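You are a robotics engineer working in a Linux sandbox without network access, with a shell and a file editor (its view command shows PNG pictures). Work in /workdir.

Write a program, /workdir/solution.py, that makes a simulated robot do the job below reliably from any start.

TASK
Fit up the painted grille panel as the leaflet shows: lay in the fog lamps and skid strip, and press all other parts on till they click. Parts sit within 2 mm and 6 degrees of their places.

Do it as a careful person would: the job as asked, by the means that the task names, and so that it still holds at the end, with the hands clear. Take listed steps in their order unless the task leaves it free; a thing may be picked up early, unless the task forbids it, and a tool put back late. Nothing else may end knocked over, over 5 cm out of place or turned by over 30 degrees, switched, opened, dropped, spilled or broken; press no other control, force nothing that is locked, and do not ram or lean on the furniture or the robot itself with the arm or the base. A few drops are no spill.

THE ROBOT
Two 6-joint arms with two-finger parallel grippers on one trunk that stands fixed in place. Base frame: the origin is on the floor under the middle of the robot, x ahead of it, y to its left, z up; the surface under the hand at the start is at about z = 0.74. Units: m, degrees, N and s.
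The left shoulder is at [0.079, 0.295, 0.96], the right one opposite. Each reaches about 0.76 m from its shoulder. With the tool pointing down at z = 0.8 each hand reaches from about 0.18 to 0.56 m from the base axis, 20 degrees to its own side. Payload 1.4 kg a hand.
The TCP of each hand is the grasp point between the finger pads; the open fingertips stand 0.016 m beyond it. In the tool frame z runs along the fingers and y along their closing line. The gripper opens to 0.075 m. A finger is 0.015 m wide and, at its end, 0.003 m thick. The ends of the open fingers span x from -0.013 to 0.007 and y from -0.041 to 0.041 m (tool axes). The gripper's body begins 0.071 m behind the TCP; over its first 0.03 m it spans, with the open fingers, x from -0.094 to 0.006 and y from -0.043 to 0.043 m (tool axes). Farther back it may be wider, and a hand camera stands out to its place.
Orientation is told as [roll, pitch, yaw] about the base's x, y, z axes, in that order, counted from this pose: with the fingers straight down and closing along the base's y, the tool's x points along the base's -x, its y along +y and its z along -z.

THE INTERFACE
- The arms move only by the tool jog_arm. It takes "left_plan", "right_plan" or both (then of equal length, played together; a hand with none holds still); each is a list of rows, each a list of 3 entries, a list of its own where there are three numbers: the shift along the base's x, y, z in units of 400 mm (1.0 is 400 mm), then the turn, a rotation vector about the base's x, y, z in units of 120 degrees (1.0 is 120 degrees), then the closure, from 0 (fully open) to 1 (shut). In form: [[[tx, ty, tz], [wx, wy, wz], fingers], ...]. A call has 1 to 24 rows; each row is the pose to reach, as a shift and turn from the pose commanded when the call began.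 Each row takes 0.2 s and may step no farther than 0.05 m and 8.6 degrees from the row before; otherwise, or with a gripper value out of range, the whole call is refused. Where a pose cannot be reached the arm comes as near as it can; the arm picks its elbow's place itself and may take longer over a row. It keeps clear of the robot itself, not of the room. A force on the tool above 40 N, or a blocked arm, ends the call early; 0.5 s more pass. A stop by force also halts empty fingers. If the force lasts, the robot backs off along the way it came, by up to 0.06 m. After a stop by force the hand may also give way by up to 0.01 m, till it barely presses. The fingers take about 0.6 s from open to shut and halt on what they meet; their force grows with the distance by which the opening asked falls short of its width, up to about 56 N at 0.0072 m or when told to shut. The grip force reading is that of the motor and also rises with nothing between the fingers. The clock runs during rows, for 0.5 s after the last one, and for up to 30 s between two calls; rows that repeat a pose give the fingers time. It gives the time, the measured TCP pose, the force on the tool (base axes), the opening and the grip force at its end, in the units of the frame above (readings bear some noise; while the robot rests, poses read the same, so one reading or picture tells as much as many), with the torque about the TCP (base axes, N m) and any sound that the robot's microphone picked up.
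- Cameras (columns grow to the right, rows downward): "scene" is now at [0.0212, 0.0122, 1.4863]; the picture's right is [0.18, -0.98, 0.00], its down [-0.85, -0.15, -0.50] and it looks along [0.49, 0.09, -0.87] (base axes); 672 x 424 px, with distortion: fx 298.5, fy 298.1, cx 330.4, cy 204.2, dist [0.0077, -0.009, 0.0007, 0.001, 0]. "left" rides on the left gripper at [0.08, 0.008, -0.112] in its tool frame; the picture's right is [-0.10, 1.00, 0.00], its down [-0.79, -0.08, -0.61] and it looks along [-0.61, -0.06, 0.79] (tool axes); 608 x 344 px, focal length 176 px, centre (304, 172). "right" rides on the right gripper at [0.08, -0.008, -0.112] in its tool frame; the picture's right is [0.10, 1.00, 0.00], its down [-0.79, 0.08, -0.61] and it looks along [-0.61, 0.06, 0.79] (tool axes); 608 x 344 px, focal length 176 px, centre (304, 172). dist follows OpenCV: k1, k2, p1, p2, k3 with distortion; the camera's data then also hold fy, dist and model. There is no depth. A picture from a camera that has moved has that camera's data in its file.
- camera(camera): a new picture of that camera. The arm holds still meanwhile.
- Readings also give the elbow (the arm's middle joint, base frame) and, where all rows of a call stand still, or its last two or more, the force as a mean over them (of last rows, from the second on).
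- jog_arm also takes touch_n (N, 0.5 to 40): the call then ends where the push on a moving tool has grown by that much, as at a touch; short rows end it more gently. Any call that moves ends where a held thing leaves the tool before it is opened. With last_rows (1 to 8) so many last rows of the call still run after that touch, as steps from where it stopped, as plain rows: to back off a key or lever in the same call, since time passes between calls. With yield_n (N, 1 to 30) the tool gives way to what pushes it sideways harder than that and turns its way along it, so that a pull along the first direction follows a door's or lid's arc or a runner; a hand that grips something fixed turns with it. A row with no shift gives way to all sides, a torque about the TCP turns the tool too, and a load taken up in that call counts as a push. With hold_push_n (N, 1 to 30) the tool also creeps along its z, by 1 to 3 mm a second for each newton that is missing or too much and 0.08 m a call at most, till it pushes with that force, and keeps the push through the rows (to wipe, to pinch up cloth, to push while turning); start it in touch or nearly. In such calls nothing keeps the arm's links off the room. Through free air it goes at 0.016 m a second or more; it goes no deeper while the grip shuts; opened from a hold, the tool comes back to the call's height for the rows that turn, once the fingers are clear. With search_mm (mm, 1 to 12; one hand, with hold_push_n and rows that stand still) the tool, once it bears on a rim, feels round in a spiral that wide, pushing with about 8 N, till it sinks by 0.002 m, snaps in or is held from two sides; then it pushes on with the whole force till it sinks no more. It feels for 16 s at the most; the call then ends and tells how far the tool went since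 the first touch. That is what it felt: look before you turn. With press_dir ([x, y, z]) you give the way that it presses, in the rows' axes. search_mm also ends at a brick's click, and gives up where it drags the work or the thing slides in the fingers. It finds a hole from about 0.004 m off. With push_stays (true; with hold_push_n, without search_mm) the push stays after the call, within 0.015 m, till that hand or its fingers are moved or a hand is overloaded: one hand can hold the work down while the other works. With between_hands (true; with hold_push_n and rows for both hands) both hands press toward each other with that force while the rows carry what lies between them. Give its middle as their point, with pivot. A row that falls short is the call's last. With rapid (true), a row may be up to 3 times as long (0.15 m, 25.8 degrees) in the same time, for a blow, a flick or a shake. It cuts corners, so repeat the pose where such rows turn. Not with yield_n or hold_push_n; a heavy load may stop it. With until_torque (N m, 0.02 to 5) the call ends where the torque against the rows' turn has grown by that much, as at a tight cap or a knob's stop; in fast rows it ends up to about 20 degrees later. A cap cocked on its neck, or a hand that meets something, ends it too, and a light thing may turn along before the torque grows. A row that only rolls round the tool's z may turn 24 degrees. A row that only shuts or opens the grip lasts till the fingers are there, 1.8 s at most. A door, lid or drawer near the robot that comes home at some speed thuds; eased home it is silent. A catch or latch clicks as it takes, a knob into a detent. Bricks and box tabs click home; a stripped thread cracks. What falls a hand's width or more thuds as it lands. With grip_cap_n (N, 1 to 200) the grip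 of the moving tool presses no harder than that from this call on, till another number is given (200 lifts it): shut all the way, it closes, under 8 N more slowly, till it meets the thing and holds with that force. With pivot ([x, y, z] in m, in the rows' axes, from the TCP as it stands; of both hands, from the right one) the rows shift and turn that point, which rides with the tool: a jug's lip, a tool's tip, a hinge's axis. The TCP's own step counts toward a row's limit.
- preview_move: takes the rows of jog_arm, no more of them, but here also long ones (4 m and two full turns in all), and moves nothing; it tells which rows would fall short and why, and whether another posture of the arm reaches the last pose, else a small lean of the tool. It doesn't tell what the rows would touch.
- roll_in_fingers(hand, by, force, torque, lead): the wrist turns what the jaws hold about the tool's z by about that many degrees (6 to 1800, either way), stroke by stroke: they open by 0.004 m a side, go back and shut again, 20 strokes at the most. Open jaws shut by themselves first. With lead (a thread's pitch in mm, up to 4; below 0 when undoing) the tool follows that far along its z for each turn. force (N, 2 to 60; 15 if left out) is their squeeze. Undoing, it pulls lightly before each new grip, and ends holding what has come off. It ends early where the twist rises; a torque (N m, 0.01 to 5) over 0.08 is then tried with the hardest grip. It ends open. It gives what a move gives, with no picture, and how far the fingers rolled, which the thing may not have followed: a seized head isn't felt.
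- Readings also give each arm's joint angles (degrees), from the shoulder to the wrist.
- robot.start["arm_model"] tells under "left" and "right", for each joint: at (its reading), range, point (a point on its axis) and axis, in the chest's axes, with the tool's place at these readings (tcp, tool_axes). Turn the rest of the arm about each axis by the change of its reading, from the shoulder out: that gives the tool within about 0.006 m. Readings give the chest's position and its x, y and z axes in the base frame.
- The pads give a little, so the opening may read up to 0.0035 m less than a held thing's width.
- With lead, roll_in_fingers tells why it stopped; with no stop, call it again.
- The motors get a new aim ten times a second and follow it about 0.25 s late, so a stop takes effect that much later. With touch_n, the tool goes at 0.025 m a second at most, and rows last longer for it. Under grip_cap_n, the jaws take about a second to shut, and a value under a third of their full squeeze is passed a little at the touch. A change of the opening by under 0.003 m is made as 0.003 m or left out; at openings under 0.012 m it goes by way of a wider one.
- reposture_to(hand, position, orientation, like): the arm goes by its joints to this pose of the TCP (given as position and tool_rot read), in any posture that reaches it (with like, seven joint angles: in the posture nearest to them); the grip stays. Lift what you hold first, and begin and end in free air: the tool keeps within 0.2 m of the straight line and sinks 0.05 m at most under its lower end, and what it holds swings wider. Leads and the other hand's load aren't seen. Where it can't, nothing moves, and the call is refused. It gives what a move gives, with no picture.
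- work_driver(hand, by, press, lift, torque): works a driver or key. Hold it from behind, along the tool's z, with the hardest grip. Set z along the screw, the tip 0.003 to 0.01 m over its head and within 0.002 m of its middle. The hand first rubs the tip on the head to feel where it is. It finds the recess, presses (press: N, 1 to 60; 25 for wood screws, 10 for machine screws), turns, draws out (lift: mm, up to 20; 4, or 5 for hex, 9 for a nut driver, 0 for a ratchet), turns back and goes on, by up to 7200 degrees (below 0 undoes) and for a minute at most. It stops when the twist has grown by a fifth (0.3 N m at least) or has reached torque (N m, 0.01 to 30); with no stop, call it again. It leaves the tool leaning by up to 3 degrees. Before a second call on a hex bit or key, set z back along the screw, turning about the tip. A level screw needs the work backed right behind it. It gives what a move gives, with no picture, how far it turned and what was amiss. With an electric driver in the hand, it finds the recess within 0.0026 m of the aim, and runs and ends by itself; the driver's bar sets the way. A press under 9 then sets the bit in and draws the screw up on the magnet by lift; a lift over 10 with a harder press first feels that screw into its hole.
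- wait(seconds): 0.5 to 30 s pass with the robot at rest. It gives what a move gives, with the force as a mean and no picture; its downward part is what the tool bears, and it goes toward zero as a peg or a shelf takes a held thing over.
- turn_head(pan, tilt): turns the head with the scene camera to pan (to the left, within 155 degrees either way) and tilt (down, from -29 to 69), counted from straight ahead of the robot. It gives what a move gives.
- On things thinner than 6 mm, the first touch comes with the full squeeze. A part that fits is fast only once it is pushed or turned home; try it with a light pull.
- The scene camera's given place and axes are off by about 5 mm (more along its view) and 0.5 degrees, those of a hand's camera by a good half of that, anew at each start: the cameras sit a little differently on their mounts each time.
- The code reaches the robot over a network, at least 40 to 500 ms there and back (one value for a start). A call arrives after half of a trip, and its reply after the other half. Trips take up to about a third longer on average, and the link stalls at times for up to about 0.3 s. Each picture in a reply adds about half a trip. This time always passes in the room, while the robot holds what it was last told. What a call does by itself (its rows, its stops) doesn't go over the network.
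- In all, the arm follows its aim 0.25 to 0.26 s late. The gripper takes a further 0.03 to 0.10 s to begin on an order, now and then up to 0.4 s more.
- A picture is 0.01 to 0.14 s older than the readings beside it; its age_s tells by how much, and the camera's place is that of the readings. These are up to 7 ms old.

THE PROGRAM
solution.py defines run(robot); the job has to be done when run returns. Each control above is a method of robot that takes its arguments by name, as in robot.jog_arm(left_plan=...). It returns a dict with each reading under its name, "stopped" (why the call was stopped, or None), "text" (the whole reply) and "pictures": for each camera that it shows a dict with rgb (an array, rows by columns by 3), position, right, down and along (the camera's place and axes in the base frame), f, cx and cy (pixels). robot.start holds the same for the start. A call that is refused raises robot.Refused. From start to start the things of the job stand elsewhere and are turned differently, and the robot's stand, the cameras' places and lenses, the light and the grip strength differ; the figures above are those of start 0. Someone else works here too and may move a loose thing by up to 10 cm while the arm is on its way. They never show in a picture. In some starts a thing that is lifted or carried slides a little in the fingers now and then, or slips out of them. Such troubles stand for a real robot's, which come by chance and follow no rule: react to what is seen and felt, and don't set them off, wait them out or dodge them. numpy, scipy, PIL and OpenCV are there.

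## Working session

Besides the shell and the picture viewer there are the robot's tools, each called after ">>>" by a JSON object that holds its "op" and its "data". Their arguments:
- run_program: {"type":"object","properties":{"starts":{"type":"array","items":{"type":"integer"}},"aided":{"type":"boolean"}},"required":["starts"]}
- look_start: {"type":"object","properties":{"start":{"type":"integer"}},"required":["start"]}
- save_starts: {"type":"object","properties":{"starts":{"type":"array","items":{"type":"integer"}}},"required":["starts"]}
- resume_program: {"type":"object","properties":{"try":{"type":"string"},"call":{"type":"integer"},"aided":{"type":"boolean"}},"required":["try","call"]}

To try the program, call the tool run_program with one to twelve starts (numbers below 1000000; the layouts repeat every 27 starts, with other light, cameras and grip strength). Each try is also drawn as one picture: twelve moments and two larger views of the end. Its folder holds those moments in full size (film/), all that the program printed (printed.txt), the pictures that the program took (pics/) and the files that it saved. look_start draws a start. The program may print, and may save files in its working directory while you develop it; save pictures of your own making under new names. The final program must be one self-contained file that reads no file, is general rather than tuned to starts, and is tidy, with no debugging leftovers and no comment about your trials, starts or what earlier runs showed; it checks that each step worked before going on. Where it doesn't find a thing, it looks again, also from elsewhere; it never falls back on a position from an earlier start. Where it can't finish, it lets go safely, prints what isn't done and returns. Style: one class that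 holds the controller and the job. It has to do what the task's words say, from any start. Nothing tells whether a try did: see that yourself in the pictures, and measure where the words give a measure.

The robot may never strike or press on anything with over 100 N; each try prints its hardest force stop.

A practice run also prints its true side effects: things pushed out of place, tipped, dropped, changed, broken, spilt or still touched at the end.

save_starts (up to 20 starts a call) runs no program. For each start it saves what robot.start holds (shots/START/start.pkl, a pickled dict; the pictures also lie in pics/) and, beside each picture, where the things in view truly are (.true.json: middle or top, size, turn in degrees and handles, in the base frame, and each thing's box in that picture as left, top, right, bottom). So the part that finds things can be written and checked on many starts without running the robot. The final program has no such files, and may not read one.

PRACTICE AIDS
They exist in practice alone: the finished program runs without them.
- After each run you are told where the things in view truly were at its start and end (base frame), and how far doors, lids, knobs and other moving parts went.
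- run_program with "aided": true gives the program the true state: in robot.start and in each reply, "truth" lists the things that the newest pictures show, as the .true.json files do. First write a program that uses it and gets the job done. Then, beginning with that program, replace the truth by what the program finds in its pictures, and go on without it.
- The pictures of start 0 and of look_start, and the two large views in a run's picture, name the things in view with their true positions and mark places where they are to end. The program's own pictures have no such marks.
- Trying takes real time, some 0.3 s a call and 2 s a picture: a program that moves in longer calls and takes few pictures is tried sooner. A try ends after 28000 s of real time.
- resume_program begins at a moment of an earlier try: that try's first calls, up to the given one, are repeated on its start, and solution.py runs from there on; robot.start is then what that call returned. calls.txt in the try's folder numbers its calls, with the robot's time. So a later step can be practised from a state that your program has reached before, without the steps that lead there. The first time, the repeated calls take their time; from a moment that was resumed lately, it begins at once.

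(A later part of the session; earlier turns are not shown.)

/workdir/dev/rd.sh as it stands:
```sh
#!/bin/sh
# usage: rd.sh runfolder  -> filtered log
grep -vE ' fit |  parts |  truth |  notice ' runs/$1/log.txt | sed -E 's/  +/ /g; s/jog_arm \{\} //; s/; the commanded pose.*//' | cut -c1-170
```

```bash
cd /workdir && sed -n 420,650p src/f_job.py; cat src/z_run.py
```

```text
                self.sight(arm, part)
            if difference(self.tool(arm), part.pose @ plan.approach)[2] < 2.5 * MM:
                return
            drift += 0.5 * difference(self.tool(arm), grasp)[:2]
            self.go(arm, self.hover(plan, 0.01))
        raise RuntimeError(f"the fingers don't get round the {part.kind.name}")

    def pick(self, plan):
        arm, part, kind = plan.arm, plan.part, plan.part.kind
        low = shift(z=-0.01) @ part.pose @ plan.approach
        spares = [spare for spare in (9 * MM, 12 * MM, 16 * MM)
                  if clearance(self.room.fine, apply(low, finger_points(plan.width + spare + 4 * MM))) > 0]
        self.set_jaws(arm, plan.width + max(spares, default=6 * MM))
        self.take_stock()
        self.travel(arm, self.hover(plan, 0.011))
        yaw_doubt = 8 if part.tilt else 0.3 / kind.length if kind.length else 0
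        self.attend(arm, part.pose, middle(part), [3.5, 3.5, 0, 0, 0, yaw_doubt])
        self.straddle(plan)
        self.settle(arm, part.pose @ plan.approach, 1.3 * MM)
        self.set_jaws(arm, 0)
        if arm.gap < EMPTY_GAP or abs(arm.gap + MM - plan.width) > (1.8 * MM if plan.seat is not None else 0.025):
            raise RuntimeError(f"the fingers missed the {kind.name}")
        slip = to_vector(shift(*-PAD) @ inverse(self.tool(arm)) @ part.pose @ plan.approach @ shift(*PAD))
        arm.held, self.sightings = part, others_than(self.sightings, [part])
        self.take_stock()
        self.attend(arm, nudged(inverse(plan.grip), PAD, slip * [1, 0, 1, 0, 1, 0]), PAD, GRIP_SIGMA)
        if plan.seat is not None:
            self.sight(arm, part)
        arm.taken_from = self.part_pose(arm)
        self.rise(arm, 0.015)

    def check_grip(self, arm):
        """Makes sure that the part is still held, and looks where the hand is. Returns whether the panel was seen."""
        if arm.gap < EMPTY_GAP:
            raise RuntimeError(f"the {arm.held.kind.name} slipped out of the fingers")
        return self.look(arm).placed

    def holding_at(self, arm, pose, height=0.0):
        return shift(z=height) @ pose @ inverse(self.in_hand(arm))

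    def let_go(self, arm):
        arm.held = None
        self.set_jaws(arm, arm.gap + 0.009)
        self.rise(arm, 0.035)

    def put_down(self, arm, pose):
        part = arm.held
        self.travel(arm, self.holding_at(arm, pose, 0.02))
        self.check_grip(arm)
        self.touch_down(arm, self.holding_at(arm, pose))
        self.rise(arm, 0.5 * MM)
        part.pose = shift(*difference(self.part_pose(arm), pose)[:2]) @ pose
        self.let_go(arm)
        self.sightings.append([part])
        self.take_stock()

    def dip(self, arm, pose):
        """Sets the held part down at a pose, stirs it round under a light push and bears down. Returns how far off it is."""
        kind = arm.held.kind
        heights = kind.stub + np.array([4, 3, -2]) * MM
        lift = max(heights[0] - difference(self.part_pose(arm), pose)[2], 0)
        self.go(arm, shift(z=lift) @ self.tool(arm), *self.holding_at(arm, pose, heights), speed=0.035)
        rim = joints_for(arm, self.holding_at(arm, pose, heights[-1]))
        give = yielding(rim, self.in_hand(arm)[:3, 3])
        push = max((16 if kind in SLATS else 11) * MM / (give[2] ** 2 @ STIFFNESS), 4)
        self.steer(arm, rim + np.vstack([STIR_FORCES, np.linspace(STIR_FORCES[-1], [0, 0, -push], 3)]) @ give, 0.2)
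        self.check_grip(arm)
        return difference(self.part_pose(arm), pose)

    def slide_in(self, arm, pose):
        """Slides the held strip to and fro, low end first. Returns whether the ends of its recess stop it."""
        places = [to_vector(inverse(pose) @ self.part_pose(arm))]
        for along in np.copysign(1, places[0][4]) * np.array([0.02, -0.024, 0.02]):
            self.go(arm, *[self.holding_at(arm, pose @ shift(x), -6 * MM) for x in (0, along)])
            self.check_grip(arm)
            places.append(to_vector(inverse(pose) @ self.part_pose(arm)))
            if len(places) > 2 and abs(places[-1][0] - places[-2][0]) < 3.5 * MM:
                return True
        return False

    def insert(self, plan):
        """Dips the held part at its seat, and at points round it, until it sinks in."""
        arm, kind, clicks = plan.arm, plan.part.kind, self.clicks
        self.travel(arm, self.holding_at(arm, plan.end, kind.stub + 0.016))
        self.check_grip(arm)
        self.go(arm, self.holding_at(arm, plan.end, kind.stub + 0.005))
        if not self.check_grip(arm):
            raise RuntimeError(f"the seat of the {kind.name} isn't in sight")
        drift = 0.3 * difference(self.part_pose(arm), plan.end) * [1, 1, 0, 0, 0, 1]
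        closing, unloaded = turn("z", heading(self.tool(arm)[:, 1])), arm.belief
        for dip in range(14):
            arm.belief = deepcopy(unloaded)
            aim = shift(*apply(closing, DIP_SPREAD * dip**0.5 * turn("z", 2.4 * dip)[:3, 1])) @ plan.end
            error = self.dip(arm, nudged(aim, aim[:3, 3], -drift))
            drift += 0.2 * error * [1, 1, 0, 0, 0, 1] / max(norm(error[:2]) / (4 * MM), 1)
            if kind is SKID_STRIP:
                sunk = error[2] < kind.stub - 0.3 * MM and self.slide_in(arm, plan.end)
            else:
                sunk = self.clicks > clicks or error[2] < kind.stub * (0.34 + 0.02 * dip if kind.length else 0.5)
            if sunk and norm(difference(self.part_pose(arm), plan.end)[:2]) < 6.5 * MM:
                height = difference(self.part_pose(arm), aim)[2]
                self.go(arm, self.holding_at(arm, self.part_pose(arm), -height - 2 * MM), speed=0.035)
                return
        raise RuntimeError(f"the {kind.name} doesn't go in")

    def click_due(self):
        return self.clicks < sum(part.kind.clicks for part in self.fitted)

    def push_home(self, part):
        opening = 0.047 if part.kind is LAMP_RING else 0.0
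        self.take_stock()
        arm, tool = plan_press(self.arms, self.room, part, opening)
        self.set_jaws(arm, opening)
        self.travel(arm, shift(z=0.014) @ tool)
        self.look(arm)
        self.settle(arm, shift(z=0.009) @ tool, 2 * MM)
        self.touch_down(arm, tool)
        self.press(arm)
        self.rise(arm, 0.02)
        if self.click_due():
            self.report(f"the {part.kind.name} didn't click")

    def take_back(self, plan):
        """Grips the last part again in its seat, just as it was held when it went in."""
        arm = plan.arm
        self.set_jaws(arm, plan.width + 0.011)
        self.travel(arm, shift(z=0.025) @ plan.left_at)
        self.look(arm)
        for height in (0.015, 0):
            self.settle(arm, shift(z=height) @ plan.left_at, 1.3 * MM)
        self.set_jaws(arm, 0)
        arm.held = self.fitted.pop()
        self.attend(arm, inverse(plan.grip), PAD, GRIP_SIGMA)
        self.take_stock()

    # The job

    def open_seats(self, kind):
        taken = [part.pose for part in of_kind(self.fitted, kind)]
        return [seat for seat in self.panel @ kind.seats if not any(np.allclose(seat, pose) for pose in taken)]

    def far_parts(self):
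        """The parts that will be hard to get at once the panel is fitted up. Some may be hidden behind it."""
        for side in (-1, 1):
            spots = apply(self.panel, [(side * x, y, TABLE_Z - PANEL_Z) for x in np.linspace(0, 0.24, 9) for y in (0.13, 0.15)])
            self.view_spots(spots, np.ones(len(spots)), self.arms)
        seated = [(kind.shape, seat) for kind in LEAFLET for seat in self.open_seats(kind)]
        room = make_room(self.fixed_bodies() + seated, self.ground, self.table, [])
        return [part for part in self.loose if trouble_to_grip(self.arms, room, part, part.pose[None]) > 110]

    def fetch(self, part):
        plan = self.get_at(part.kind, part)
        self.pick(plan)
        self.put_down(plan.arm, plan.end)

    def lay_in(self, kind):
        """Takes one part of a kind to a seat, putting it down for a better grip on the way if need be."""
        for _ in range(4):
            plan = self.get_at(kind)
            self.pick(plan)
            if plan.seat is not None:
                self.insert(plan)
                plan.part.pose, plan.left_at, plan.arm.held = plan.seat, self.tool(plan.arm), None
                self.fitted.append(plan.part)
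                return plan
            self.put_down(plan.arm, plan.end)
        raise RuntimeError(f"the {kind.name} can't be gripped as its seat needs")

    def free_hands(self):
        for arm in self.arms:
            if arm.held and arm.gap > EMPTY_GAP:
                self.rise(arm, 0.03)
                self.put_down(arm, arm.taken_from)
            elif not arm.parked:
                self.let_go(arm)
        self.take_stock()

    def report(self, trouble):
        """Tells of a mishap, and keeps the pose that led to it so that the next plan avoids it."""
        print(f"Trouble: {trouble}.")
        self.failures.append(self.attempt)

    def failed_here(self):
        return any(norm((tool - self.attempt[1])[:2, 3]) < 0.02 for _, tool in self.failures)

    def persist(self, step, *arguments):
        """Does a step, trying again in another way after each mishap."""
        for attempt in range(6):
            try:
                if attempt:
                    self.free_hands()
                return step(*arguments)
            except (RuntimeError, ValueError) as trouble:
                self.report(trouble)
        raise RuntimeError("too many mishaps")

    def fit(self, kind):
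        """Lays a part in and presses it home. One that won't click is taken out and laid in anew."""
        for _ in range(3):
            plan = self.persist(self.lay_in, kind)
            self.persist(self.free_hands)
            for _ in range(2):
                if self.click_due():
                    self.persist(self.push_home, plan.part)
            if not self.click_due():
                return
            self.persist(self.take_back, plan)
            self.persist(self.free_hands)
        raise RuntimeError(f"the {kind.name} doesn't click")

    def run(self):
        try:
            self.persist(self.survey)
            for arm in self.arms:
                self.persist(self.calibrate, arm)
            for part in self.persist(self.far_parts):
                self.persist(self.fetch, part)
            for kind in LEAFLET:
                for _ in kind.seats:
                    self.fit(kind)
        except RuntimeError:
            self.persist(self.free_hands)
            names = [kind.name for kind in LEAFLET for _ in kind.seats]
            print("Not done:", ", ".join(names[len(self.fitted) - self.click_due():]))
        for arm in self.arms:
            self.persist(self.park, arm)


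def run(robot):
    try:
        GrilleFitter(robot).run()
    except RuntimeError:
        print("Not done: the hands couldn't be taken clear.")
```

```bash
cd /workdir && cat src/b_shapes.py; cat dev/rs.sh dev/ln.sh dev/full.py dev/build.sh
```

```text
# Shapes are unions of convex solids of one colour each, given in millimetres.

WOOD, BLACK, BLUE, GREY, WHITE, CHROME = range(6)
PALETTE = np.array([[200, 150, 80], [25, 25, 28], [75, 145, 190], [145, 145, 148], [225, 225, 225], [140, 140, 140.0]])


def prism(outline, low, high):
    return np.array([(x, y, z) for x, y in outline for z in (low, high)], float)


def oblong(length, width, x=0.0, y=0.0, corner=0.0):
    angles = (np.arange(4)[:, None] + np.linspace(0, 1, 4 if corner else 1)) * np.pi / 2
    centres = np.array([[1, 1], [-1, 1], [-1, -1], [1, -1]]) * [length / 2 - corner, width / 2 - corner] + [x, y]
    return (centres[:, None] + corner * np.stack([np.cos(angles), np.sin(angles)], -1)).reshape(-1, 2)


def circle(diameter, x=0.0, y=0.0):
    angles = np.arange(24) * 15 * DEG
    return 0.5035 * diameter * np.stack([np.cos(angles), np.sin(angles)], -1) + [x, y]


def opening(outline, level=0.0):
    """A hole, as the dark patch that it makes in a face."""
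    return prism(outline, level, level + 0.05), BLACK


def make_shape(traced, plain=()):
    """Face planes of all solids, and sample points along the edges of those that are traced in pictures."""
    planes, samples, corners = [], [], []
    for index, (points, colour) in enumerate([*traced, *plain]):
        hull = ConvexHull(np.asarray(points) * MM)
        planes.append(np.unique(hull.equations.round(7), axis=0))
        corners.append(hull.points[hull.vertices])
        for face, side in np.argwhere(hull.neighbors > np.arange(len(hull.neighbors))[:, None]):
            normals = hull.equations[[face, hull.neighbors[face, side]], :3]
            first, last = hull.points[np.delete(hull.simplices[face], side)]
            if index < len(traced) and normals[0] @ normals[1] < 0.9999 and norm(last - first) > 0.3 * MM:
                count = int(np.ceil(norm(last - first) / (3 * MM)))
                step = (last - first) / count
                samples += [[*(first + (k + 0.5) * step), *step, *normals.ravel(), colour] for k in range(count)]
    samples, points = np.reshape(samples, (-1, 13)), np.vstack(corners)
    centre = (points.min(0) + points.max(0)) / 2
    return SimpleNamespace(planes=np.vstack(planes), starts=np.cumsum([0] + [len(p) for p in planes[:-1]]),
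                           colours=np.array([colour for _, colour in [*traced, *plain]]), solids=corners,
                           corners=points, centre=centre, radius=norm(points - centre).max(),
                           points=samples[:, :3], steps=samples[:, 3:6], faces=samples[:, 6:12].reshape(-1, 2, 3),
                           paint=samples[:, 12].astype(int))


def make_finger(sections, side):
    """Each section: z, back x, front x, inner y and outer y, counted from the gripping face."""
    rings = [[(back, side * inner, z), (front, side * inner, z), (front, side * outer, z), (back, side * (inner + 1), z)]
             for z, back, front, inner, outer in sections]
    pieces = [(a + b, BLACK) for a, b in zip(rings, rings[1:])]
    return make_shape(pieces[:-1], pieces[-1:])


FINGER_SECTIONS = [(16.9, -5, 5.9, 0.15, 2.7), (5, -15.9, 6.3, 0.15, 4.5), (-10.8, -29.9, 6.5, 1, 7.2),
                   (-46.3, -58.9, 6.3, 2.6, 22.3), (-66, -72, 6.3, 3, 30)]
FINGERS = {side: make_finger(FINGER_SECTIONS, side) for side in (1, -1)}
PALM = make_shape([], [(prism(oblong(104, 104, -42), -170, -62), BLACK)])

PANEL_OUTLINE = [(-206, -105), (206, -105), (240, -20), (240, 97), (232, 105), (-232, 105), (-240, 97), (-240, -20)]
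PANEL_HOLES = [[(-83.9, -21.85), (83.9, -21.85), (137.3, 93.3), (-137.3, 93.3)], oblong(300.8, 24.8, 0, -82),
               circle(48.4, -186, 6), circle(48.4, 186, 6), oblong(62.2, 10, -188, 72), oblong(62.2, 10, 188, 72),
               circle(17.3, -124, -30), circle(17.3, 124, -30), oblong(36.3, 16.4, -60, -44),
               oblong(20.2, 16.4, 0, -44), circle(22.4, 60, -44)]
RIM_LEVEL = -0.7  # the rounded rims show a little below the panel's top
PANEL = make_shape([opening(hole, RIM_LEVEL) for hole in PANEL_HOLES],
                   [(prism(PANEL_OUTLINE, -34, RIM_LEVEL), BLUE)] + [(prism(oblong(length, width, x, 110), -34, top), GREY)
                    for x in (-175, 175) for length, width, top in ((50, 20, -22), (32, 20, 3), (10, 10, 9))])


def round_solid(*levels):
    """A turned body from (diameter, height) pairs."""
    return np.array([(x, y, z) for diameter, z in levels for x, y in circle(diameter)])


def make_ring():
    points = round_solid((57, 0), (57, 17.5), (43, 17.5), (43, 14), (48.5, 0)).reshape(5, -1, 3)
    return make_shape([(points[:, [k - 1, k]].reshape(-1, 3), BLACK) for k in range(points.shape[1])])


def make_slat(length):
    return make_shape([(np.vstack([prism(oblong(length, 11), 12, 12.5), prism(oblong(length - 3, 8), 13, 14)]), CHROME)],
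                      [(prism(oblong(length - 0.1, 10.9), 0, 12), WOOD)])


def make_plug(stub, sunk, head, height):
    """A painted cap on a stub. Its wall mirrors what is round it."""
    return make_shape([(prism(circle(stub), 0, sunk), BLACK), (round_solid((head - 1, height - 1.8), (head - 4, height)), BLUE)],
                      [(prism(circle(head - 1.1), sunk, height - 1.8), WOOD)])


def make_kind(name, shape, seats, width, sunk, stub, length=0, clicks=True, spots=(0,), tilts=(0,), lean=0):
    """A kind of part. Its origin is the middle of its underside, and x runs along it.

    seats: the places of its origin on the panel; width: across the jaws; sunk: how much of it the fingers must
    leave free; stub: how far it goes in; length: none for round parts; spots: where along x it may be pressed;
    tilts: the ways it may lie on the table; lean: how far it may lean about x as it goes in.
    """
    return SimpleNamespace(name=name, shape=shape, seats=[shift(*np.multiply(seat, MM)) for seat in seats],
                           width=width * MM, sunk=sunk * MM, stub=stub * MM, length=length * MM,
                           clicks=clicks, spots=np.multiply(spots, MM), tilts=np.multiply(tilts, DEG),
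                           height=shape.corners[:, 2].max(), leans=turn("x", np.arange(-lean, lean + 1, 4) * DEG),
                           turns=turn("z", np.arange(0, 360, 180 if length else 15) * DEG))


RIVET_PLACES = (-120, -40, 40, 120)
SLATS = [make_kind(name + " chrome slat", make_slat(162 + 26 * k), [(0, 28 * k - 6, -2)], 12, 4, 7, 162 + 26 * k,
                   spots=range(-60, 61, 15), lean=28)
         for k, name in enumerate(["shortest", "short", "long", "longest"])]
FOG_LAMP = make_kind("fog lamp", make_shape(
    [(prism(circle(48), 0, 27), BLACK)], [(prism(circle(42), 27, 27.5), CHROME), (round_solid((31, 28), (24, 36)), WHITE)]),
    [(-186, 6, -16), (186, 6, -16)], 48, 16, 16, clicks=False)
LAMP_RING = make_kind("lamp ring", make_ring(), [(-186, 6, 0), (186, 6, 0)], 57, 3, 12)
RUNNING_LAMP = make_kind("running lamp", make_shape(
    [(prism(oblong(61, 9), 0, 8), BLACK), (prism(oblong(72, 16, corner=4), 7.5, 16), BLACK),
     (prism(oblong(68, 12, corner=3), 16, 19), WHITE)]), [(-188, 72, -8), (188, 72, -8)], 16, 8, 8, 72)
SENSOR = make_kind("parking sensor", make_plug(16.4, 12, 21.6, 21), [(-124, -30, -12), (124, -30, -12)], 22, 12, 12)
TOWING_COVER = make_kind("towing eye cover", make_plug(21.4, 8, 30.6, 17), [(60, -44, -8)], 31, 8, 8)
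FRONT_CAMERA = make_kind("front camera", make_shape(
    [(prism(oblong(19.6, 15.4), 0, 11), BLACK), (prism(oblong(26, 22, corner=2), 11, 21.2), GREY)],
    [(round_solid((13, 21), (13, 24), (4, 27)), CHROME)]), [(0, -44, -11)], 22, 11, 11, 26, tilts=(90, 73.5))
RADAR_COVER = make_kind("radar cover", make_shape(
    [(prism(oblong(35.4, 15.4), 0, 8), BLACK), (prism(oblong(45.6, 23.4, corner=3), 8.3, 15), BLACK),
     (np.vstack([prism(oblong(44, 22, corner=3), 15, 15.3), prism(oblong(40, 18), 15, 17)]), CHROME)]),
    [(-60, -44, -8)], 24, 8, 8, 46)
SKID_STRIP = make_kind("skid strip", make_shape(
    [(prism(oblong(300, 24), 0, 12), GREY)] + [opening(circle(7.5, x), 12) for x in RIVET_PLACES]),
    [(0, -82, -3)], 24, 3, 3, 300, clicks=False)
RIVET = make_kind("push rivet", make_shape(
    [(round_solid((4.6, 0), (6.3, 1), (6.3, 20)), BLACK), (round_solid((15.7, 19.3), (15.7, 25.3), (12.5, 27), (7, 28)), BLACK)]),
    [(x, -82, -10.5) for x in RIVET_PLACES], 16, 19, 19.5, tilts=(75,))
LEAFLET = [*SLATS[::-1], FOG_LAMP, LAMP_RING, RUNNING_LAMP, SENSOR, TOWING_COVER, FRONT_CAMERA, RADAR_COVER,
           SKID_STRIP, RIVET]
BLOCK = make_kind("block", make_shape([opening(circle(7.5, x, y), 22) for x in (-22, 22) for y in (-22, 22)],
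                                      [(prism(oblong(90, 90), 0, 22), WOOD)]), [], 90, 0, 0, 90)
#!/bin/sh
# usage: rs.sh runfolder -> only troubles, with the plan they belong to
/workdir/dev/rd.sh $1 | sed -E 's/Trouble: //; s/stopped in row [0-9]+ \((left|right) hand\): //; s/the (left|right) arm was held up //; s/\(the readings.*//' | awk '/PLAN/{p=$0; sub(/^ *[0-9]+ [0-9.]+ PLAN /,"",p); sub(/ true-ref.*/,"",p)} /picked|inserted| press |LOOKROUND|SURVEY| sight /{s=$3" "$4} /PLAN/{s="plan"} /#[0-9]+ at /{s="at "$3} /PRINT/{sub(/PRINT /,""); print $0" <"s"> "p; p=""} /LOOKROUND|END|Error|pop|thud/{print}' | cut -c1-210
#!/bin/sh
# usage: ln.sh run from to (call numbers)
/workdir/dev/rd.sh $1 | awk -v a=$2 -v b=$3 '$1>=a && $1<=b' | sed -E 's/^ *([0-9]+) [0-9.]+ /\1 /; s/\[ /[/g; s/ \]/]/g; s/true-ref/T/'
CAP=2400
def body(j): j.run(); j.take_picture('scene')
#!/bin/sh
# usage: build.sh [experiment.py]  (no argument: the final program)
cd /workdir; if [ -n "$1" ]; then cat src/[a-y]_*.py dev/hooks.py "$@" > solution.py; else cat src/[a-z]_*.py > solution.py; fi; python3 -m py_compile solution.py && wc -l solution.py
```

```bash
cd /workdir; cat dev/hooks.py | cut -c1-220
```

```text
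# ---- dev hooks ----
import pickle as _pk, time as _time, re as _re, traceback as _tb
np.set_printoptions(precision=1,suppress=True,linewidth=220)
_LOG=open('log.txt','w'); _REC=[]; _S=SimpleNamespace(n=0,clock=0,pic=None,fits=[],truth={},calls=0,t0=_time.time())
U=np.array([MM,MM,MM,DEG,DEG,DEG]); KINDS={k.name:k for k in LEAFLET}
def log(*a): print('%4d %6.1f'%(_S.calls,_S.clock),*a,file=_LOG,flush=True)
def rpy(T): return Rotation.from_matrix((T@FINGERS_DOWN)[:3,:3]).as_euler('xyz',degrees=True).round().astype(int)
def _things(r):
    t=r.get('truth') or []
    return t['things'] if isinstance(t,dict) else t
class Tap:
    def __init__(s,r): s.r=r; s.start=r.start; _S.truth=_things(r.start)
    def __getattr__(s,name):
        f=getattr(s.r,name)
        if name=='Refused': return f
        def g(**kw):
            if _time.time()-_S.t0>CAP: raise TimeoutError('cap')
            r=f(**kw); _S.calls+=1; _S.clock=r.get('clock',_S.clock); _S.last=r
            if name=='camera':
                _S.n+=1; _S.truth=_things(r); d=r['pictures'][kw['camera']]
                cv2.imwrite('i%03d.jpg'%_S.n,np.asarray(d['rgb'])[...,::-1],[cv2.IMWRITE_JPEG_QUALITY,97,cv2.IMWRITE_JPEG_SAMPLING_FACTOR,cv2.IMWRITE_JPEG_SAMPLING_FACTOR_444])
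                _REC.append(dict(what='pic',n=_S.n,cam=kw['camera'],data={k:v for k,v in d.items() if k!='rgb'},truth=_S.truth,call=_S.calls))
            else:
                extra=[l for l in r['text'].split('\n') if l.strip() and 'joints allow' not in l and not _re.match(r'(left_|right_|chest|head|clock|truth|stops so far)',l)]
                opts={k:v for k,v in kw.items() if 'plan' not in k and k!='press_dir'}; h='left' if 'left_plan' in kw else 'right'
                if extra or r.get('stopped'): log('   ',name,opts,'F',r.get(h+'_wrist_force'),'w',r.get(h+'_gripper_width'),r.get('stopped') or '',' | '.join(extra)[:400])
            return r
        return g
_trace=trace
def _name(shape):
    return next((k.name for k in LEAFLET+[BLOCK] if k.shape is shape),'panel' if shape is PANEL else 'palm' if shape is PALM else 'f1' if shape is FINGERS[1] else 'f-1' if shape is FINGERS[-1] else '?')
def trace(picture,belief,place,bodies,others):
    f=_trace(picture,belief,place,bodies,others)
    _REC.append(dict(what='fit',n=_S.n,name=_name(bodies[0][0]),T0=place(belief.mean),T=place(f.mean),bodies=[(_name(s),p) for s,p in bodies],others=[(_name(s),p) for s,p in others],share=f.share,length=f.length,surprise
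    log('      #%d fit %s share %.2f len %d surprise %.1f'%(_S.n,_REC[-1]['name'],f.share,f.length,f.surprise))
    return f
def dump(): _pk.dump(_REC,open('rec.pkl','wb'))
def truth_parts(T):
    return [SimpleNamespace(kind=KINDS[t['name']],tilt=KINDS[t['name']].tilts[0],fitted=False,pose=lying(KINDS[t['name']],*t['centre'][:2],t['yaw']*DEG,KINDS[t['name']].tilts[0])) for t in T if t['name'] in KINDS]
def true_part(j,kind,c):
    L=[t for t in _S.truth if t['name']==kind.name]
    return min(L,key=lambda t:norm(t['centre']-c)) if L else None
def true_of(j,part,pose):
    c=apply(pose,part.kind.shape.centre); t=true_part(j,part.kind,c)
    if t is None or norm(t['centre']-c)>.15: return ''
    return 'true-ref %s yaw %d tilt %d'%((t['centre']-c)*1e3,t['yaw'],t['tilt'])
SHORT={k.name:n for k,n in zip(LEAFLET,['s4','s3','s2','s1','fog','ring','run','sens','tow','cam','radar','strip','rivet'])}
def brief(parts): return ' '.join('%s%s(%.2f,%.2f)%s%.1f'%(SHORT[p.kind.name],'/%d'%round(p.tilt/DEG) if p.tilt!=p.kind.tilts[0] else '',*middle(p)[:2],'w' if p.whole else 'p',p.worth) for p in parts)
def ang(T): return 'L%.0f/%.0f'%(np.arccos(min(-T[2,2],1))/DEG,np.arcsin(T[2,1])/DEG)
def wrap(j,name,before=None,after=None):
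    f=getattr(j,name)
    def g(*a,**k):
        if before: before(*a,**k)
        r=f(*a,**k)
        if after: after(r,*a,**k)
        return r
    setattr(j,name,g)
_print=print
def print(*a,**k):
    if 'file' in k: _print(*a,**k)
    else: log('PRINT',*a)
def instrument(j):
    S=_S; S.plan=None
    def state(): return dict(panel=j.panel,parts=[(p.kind.name,p.pose,f,p.tilt) for f,L in ((True,j.fitted),(False,j.loose)) for p in L])
    def sv(r):
        cnt={SHORT[k.name]:len(of_kind(j.loose+j.fitted,k))-len(k.seats) for k in LEAFLET}
        log('SURVEY #%d'%S.n,{k:v for k,v in cnt.items() if v},'extra',len(j.sightings)-len(j.loose),'block',len(j.blocks)); log('  parts',brief(j.loose))
        log('  truth',' '.join('%s(%.3f,%.3f,%.3f)t%d'%(SHORT.get(t['name']),*t['centre'],t['tilt']) for t in S.truth))
    wrap(j,'survey',after=sv)
    def nt(v,pic,hiding=()):
        log('  notice #%d'%S.n,brief([p for p in j.loose if p.eye is v.eye]),'| extra',brief([m[0] for m in others_than(j.sightings,j.loose) if m[0].eye is v.eye]))
        _REC.append(dict(what='notice',n=S.n,pose=pic.pose,hiding=[(_name(s),p) for s,p in hiding],**state()))
    wrap(j,'notice',after=nt)
    def pl(p,*a,**k):
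        S.plan=p; log('PLAN',SHORT[p.part.kind.name],p.arm.name,'cost %.0f'%p.cost,'at',p.part.pose[:2,3]*1e3,rpy(p.part.pose@p.approach),'->',rpy(p.end@p.grip),'w%.0f'%(p.width/MM),'seat' if p.seat is not None else 'STO
    wrap(j,'single_out',after=pl)
    wrap(j,'sight',after=lambda r,arm,p:arm.held or log('  sight #%d'%S.n,to_vector(shift(*-PAD)@inverse(j.tool(arm))@p.pose@S.plan.approach@shift(*PAD))/U,true_of(j,p,p.pose)))
    wrap(j,'pick',after=lambda r,p:log(' picked #%d gap %.1f'%(S.n,p.arm.gap/MM),'grip',to_vector(shift(*-PAD)@j.in_hand(p.arm)@p.grip@shift(*PAD))/U,true_of(j,p.part,p.arm.taken_from)))
    wrap(j,'check_grip',after=lambda r,arm,*a:log('  #%d at'%S.n,to_vector(inverse(S.plan.end)@j.part_pose(arm))/U,'Fz %.0f'%arm.force[2],true_of(j,arm.held,S.plan.end)))
    _steer=j.steer
    def stw(arm,w,sp):
        q0=arm.joints.copy(); c0=backward(inverse(SHOULDER[arm.name])@arm.command); r=_steer(arm,w,sp)
        _REC.append(dict(what='steer',arm=arm.name,call=S.calls,n=S.n,q0=q0,c0=c0,w=np.float32(w),c=backward(inverse(SHOULDER[arm.name])@arm.command),q=arm.joints.copy(),F=arm.force,held=bool(arm.held),by=[f.name for f i
    j.steer=stw
    _jog=j.jog; S.F=[]
    def jg(arm,*a): _jog(arm,*a); S.F.append(round(float(norm(arm.force))))
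    j.jog=jg
    wrap(j,'press',before=lambda arm:S.F.clear(),after=lambda r,arm:log('  press',SHORT[j.fitted[-1].kind.name],arm.name,ang(j.tool(arm)),S.F,'NOCLICK' if j.click_due() else 'ok'))
    wrap(j,'insert',after=lambda r,p:(log(' inserted',SHORT[p.part.kind.name]),dump()))
    wrap(j,'touch_down',after=lambda r,arm,t:setattr(S,'tz',(lowest(j.tool(arm),fingertips(arm.gap))-TABLE_Z)/MM))
    wrap(j,'feel_table',after=lambda r,arm,t:log('  felt %.1f'%S.tz,r))
    wrap(j,'take_back',after=lambda r,p:log('TAKEBACK gap %.1f'%(p.arm.gap/MM)))
    wrap(j,'look_for',before=lambda k:log('LOOKROUND',k.name))
def run(robot):
    j=GrilleFitter(Tap(robot)); instrument(j)
    try: body(j)
    except TimeoutError: log('CAP')
    except Exception: log(_tb.format_exc()); _print(_tb.format_exc()[-500:])
    log('END fitted %d clicks %d fails %d real %.0f cpu %.0f'%(len(j.fitted),j.clicks,len(j.failures),_time.time()-_S.t0,_time.process_time())); dump()
```

```bash
cd /workdir && dev/rs.sh 023_start185; dev/rd.sh 023_start185 | grep -n "PLAN cam" | head -3 | cut -c1-250
```

```text
 587 1251.3 the fingers don't get round the front camera. <sight #128> cam right cost 84 at [ 509.7 -497.8] [ 0 42 -115] -> [ 0 -48 -3] w26 seat #125
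 627 1328.5 the fingers don't get round the front camera. <sight #136> cam right cost 70 at [ 489.6 -536.8] [ 0 42 -145] -> [ 0 -48 -3] w26 seat #133
 647 1368.4 the fingers don't get round the front camera. <sight #140> cam right cost 100 at [ 489. -534.5] [ 0 42 -141] -> [ 0 -48 -3] w26 seat #137
 684 1437.0 the fingers don't get round the front camera. <sight #148> cam right cost 70 at [ 301.7 -387.6] [ 0 42 -57] -> [ 0 -48 -3] w26 seat #145
 704 1475.4 the fingers don't get round the front camera. <sight #152> cam right cost 100 at [ 300. -389.3] [ 0 42 -56] -> [ 0 -48 -3] w26 seat #149
 743 1555.3 the fingers don't get round the front camera. <sight #160> cam right cost 70 at [ 309. -465.] [ 0 42 -90] -> [ 0 -48 -3] w26 seat #157
 745 1559.1 Not done: front camera, radar cover, skid strip, push rivet, push rivet, push rivet, push rivet <sight #160> 
 747 1563.2 END fitted 13 clicks 11 fails 6 real 1077 cpu 73
2: 48 149.6 PLAN cam right cost 200 at [ 704.6 -159.7] [ 1 -43 -11] -> [ 1 -43 -117] w29 STOP [ 515.8 -486.6] #16 true-ref [-5. -4. 0.] yaw 67 tilt 90
150: 573 1227.6 PLAN cam right cost 84 at [ 509.7 -497.8] [ 0 42 -115] -> [ 0 -48 -3] w26 seat #125 true-ref [-8. -2. 0.] yaw -27 tilt 90
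158: 591 1259.8 PLAN cam right cost 105 at [ 509.9 -499.4] [ 0 -2 64] -> [ 0 -2 37] w26 STOP [ 490.1 -534.6] #129 true-ref [-8. -0.5 0. ] yaw -27 tilt 90
```

```bash
cd /workdir && dev/ln.sh 023_start185 573 590; cat dev/pics.py; for r in 019 020 023; do for d in runs/${r}_*; do dev/rd.sh $(basename $d) | awk -v d=$(basename $d) '/PLAN/{p=$0} /felt/{ if (p!="") {match(p,/\] \[[^]]*\] ->/); s=substr(p,RSTART+3,RLENGTH-7); split(s,a," "); split(p,b," "); if (a[2]>=25) print d,b[4],a[2],a[3],$4,$5}; p=""}'; done; done | sort -k3,3n | awk '{printf "%s %s/%s %s %s; ", $2,$3,$4,$5,$6}'
```

```text
573 PLAN cam right cost 84 at [509.7 -497.8] [0 42 -115] -> [0 -48 -3] w26 seat #125 T [-8. -2. 0.] yaw -27 tilt 90
576 sight #126 [-17. 0. 19.5 -1. 0.8 1.7] T [-8.4 -0.3 -0.] yaw -27 tilt 90
578 felt 9.1 False
580 sight #127 [-16.2 -1.5 21.4 0.6 0.4 0.1] T [-8.6 -0.6 -0.] yaw -27 tilt 90
582 felt 9.6 False
584 sight #128 [-16.9 0.1 18.5 0.1 -0. 0.2] T [-8.6 -0.2 -0.] yaw -27 tilt 90
586 felt 9.8 False
587 PRINT Trouble: the fingers don't get round the front camera.
import sys,cv2,numpy as np,os
# usage: pics.py run:n[,n] ...
ims=[]; C=int(os.environ.get('C',2)); Z=float(os.environ.get('Z',1))
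for a in sys.argv[1:]:
    r,ns=a.split(':')
    for n in map(int,ns.split(',')):
        im=cv2.imread('/workdir/runs/%s/i%03d.jpg'%(r,n))
        if os.environ.get('B'): x0,y0,x1,y1=map(int,os.environ['B'].split(',')); im=im[y0:y1,x0:x1]
        im=cv2.resize(im,None,fx=Z,fy=Z,interpolation=cv2.INTER_CUBIC if Z>1 else cv2.INTER_AREA); cv2.putText(im,'%s #%d'%(r[9:],n),(3,14),0,.5,(0,255,255),1,cv2.LINE_AA); ims.append(im)
h,w=max(i.shape[0] for i in ims),max(i.shape[1] for i in ims)
ims=[cv2.copyMakeBorder(i,0,h-i.shape[0],0,w-i.shape[1],0) for i in ims]; ims+=[0*ims[0]]*(-len(ims)%C)
os.system('rm -f /workdir/v/a.png'); cv2.imwrite('/workdir/v/a.png',np.vstack([np.hstack(ims[i:i+C]) for i in range(0,len(ims),C)]))
cam 26/22 0.9 True; rivet 27/-46 2.5 False; rivet 27/0 2.9 True; rivet 27/11 4.1 True; run 28/117 0.9 True; fog 28/48 0.5 True; fog 28/122 0.7 True; ring 28/132 2.5 True; s3 28/90 0.4 True; s3 28/90 0.9 True; cam 30/-53 9.1 False; cam 30/-9 1.2 True; rivet 31/26 3.7 True; rivet 31/-42 2.7 True; s4 32/94 0.0 True; s2 32/-172 10.3 False; run 32/70 1.5 True; ring 32/117 1.8 True; s2 32/-173 9.9 False; ring 32/152 9.1 False; fog 32/2 0.1 True; run 32/71 1.1 True; rivet 33/83 0.9 True; cam 33/-97 9.0 False; cam 34/-105 1.6 True; cam 34/-105 0.8 True; cam 34/-106 0.8 True; cam 34/-64 -1.6 True; rivet 35/-119 5.9 True; rivet 35/-77 1.1 True; rivet 35/-37 2.4 False; rivet 35/-146 0.9 True; rivet 35/-49 0.8 True; rivet 35/-86 1.2 True; rivet 35/-37 2.7 False; s2 36/90 0.8 True; run 36/119 0.5 True; ring 36/-88 3.4 True; s2 36/90 0.4 True; run 36/126 0.6 True; cam 37/-88 0.3 True; cam 37/39 1.1 True; cam 37/-90 8.5 False; cam 37/-91 8.9 False; cam 38/-115 1.2 True; cam 38/41 0.7 True; cam 38/-130 1.6 True; cam 38/68 1.9 True; cam 38/-85 1.0 True; cam 38/-87 1.3 True;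 cam 38/-88 1.8 True; cam 38/-90 0.9 True; cam 38/95 1.3 True; cam 38/116 1.2 True; cam 38/-83 1.3 True; cam 38/-76 0.1 True; cam 38/-74 5.1 False; rivet 39/-74 2.6 True; rivet 39/-79 3.3 True; rivet 39/-94 2.0 True; rivet 39/-69 2.5 True; rivet 39/117 3.5 True; rivet 41/86 7.5 False; cam 42/-144 1.5 True; cam 42/130 7.7 False; cam 42/145 7.4 False; cam 42/83 10.9 False; cam 42/85 9.6 False; cam 42/111 10.9 False; cam 42/112 10.1 False; cam 42/112 11.4 False; cam 42/112 9.8 False; cam 42/115 9.9 False; cam 42/119 8.3 False; cam 42/-115 9.1 False; cam 42/-141 8.7 False; cam 42/-145 8.7 False; cam 42/-56 8.5 False; cam 42/-57 9.4 False; cam 42/-90 7.8 False; cam 42/-64 11.0 False; cam 42/-68 8.3 False; cam 42/113 8.7 False; cam 42/114 8.2 False; cam 42/142 7.9 False; 
```

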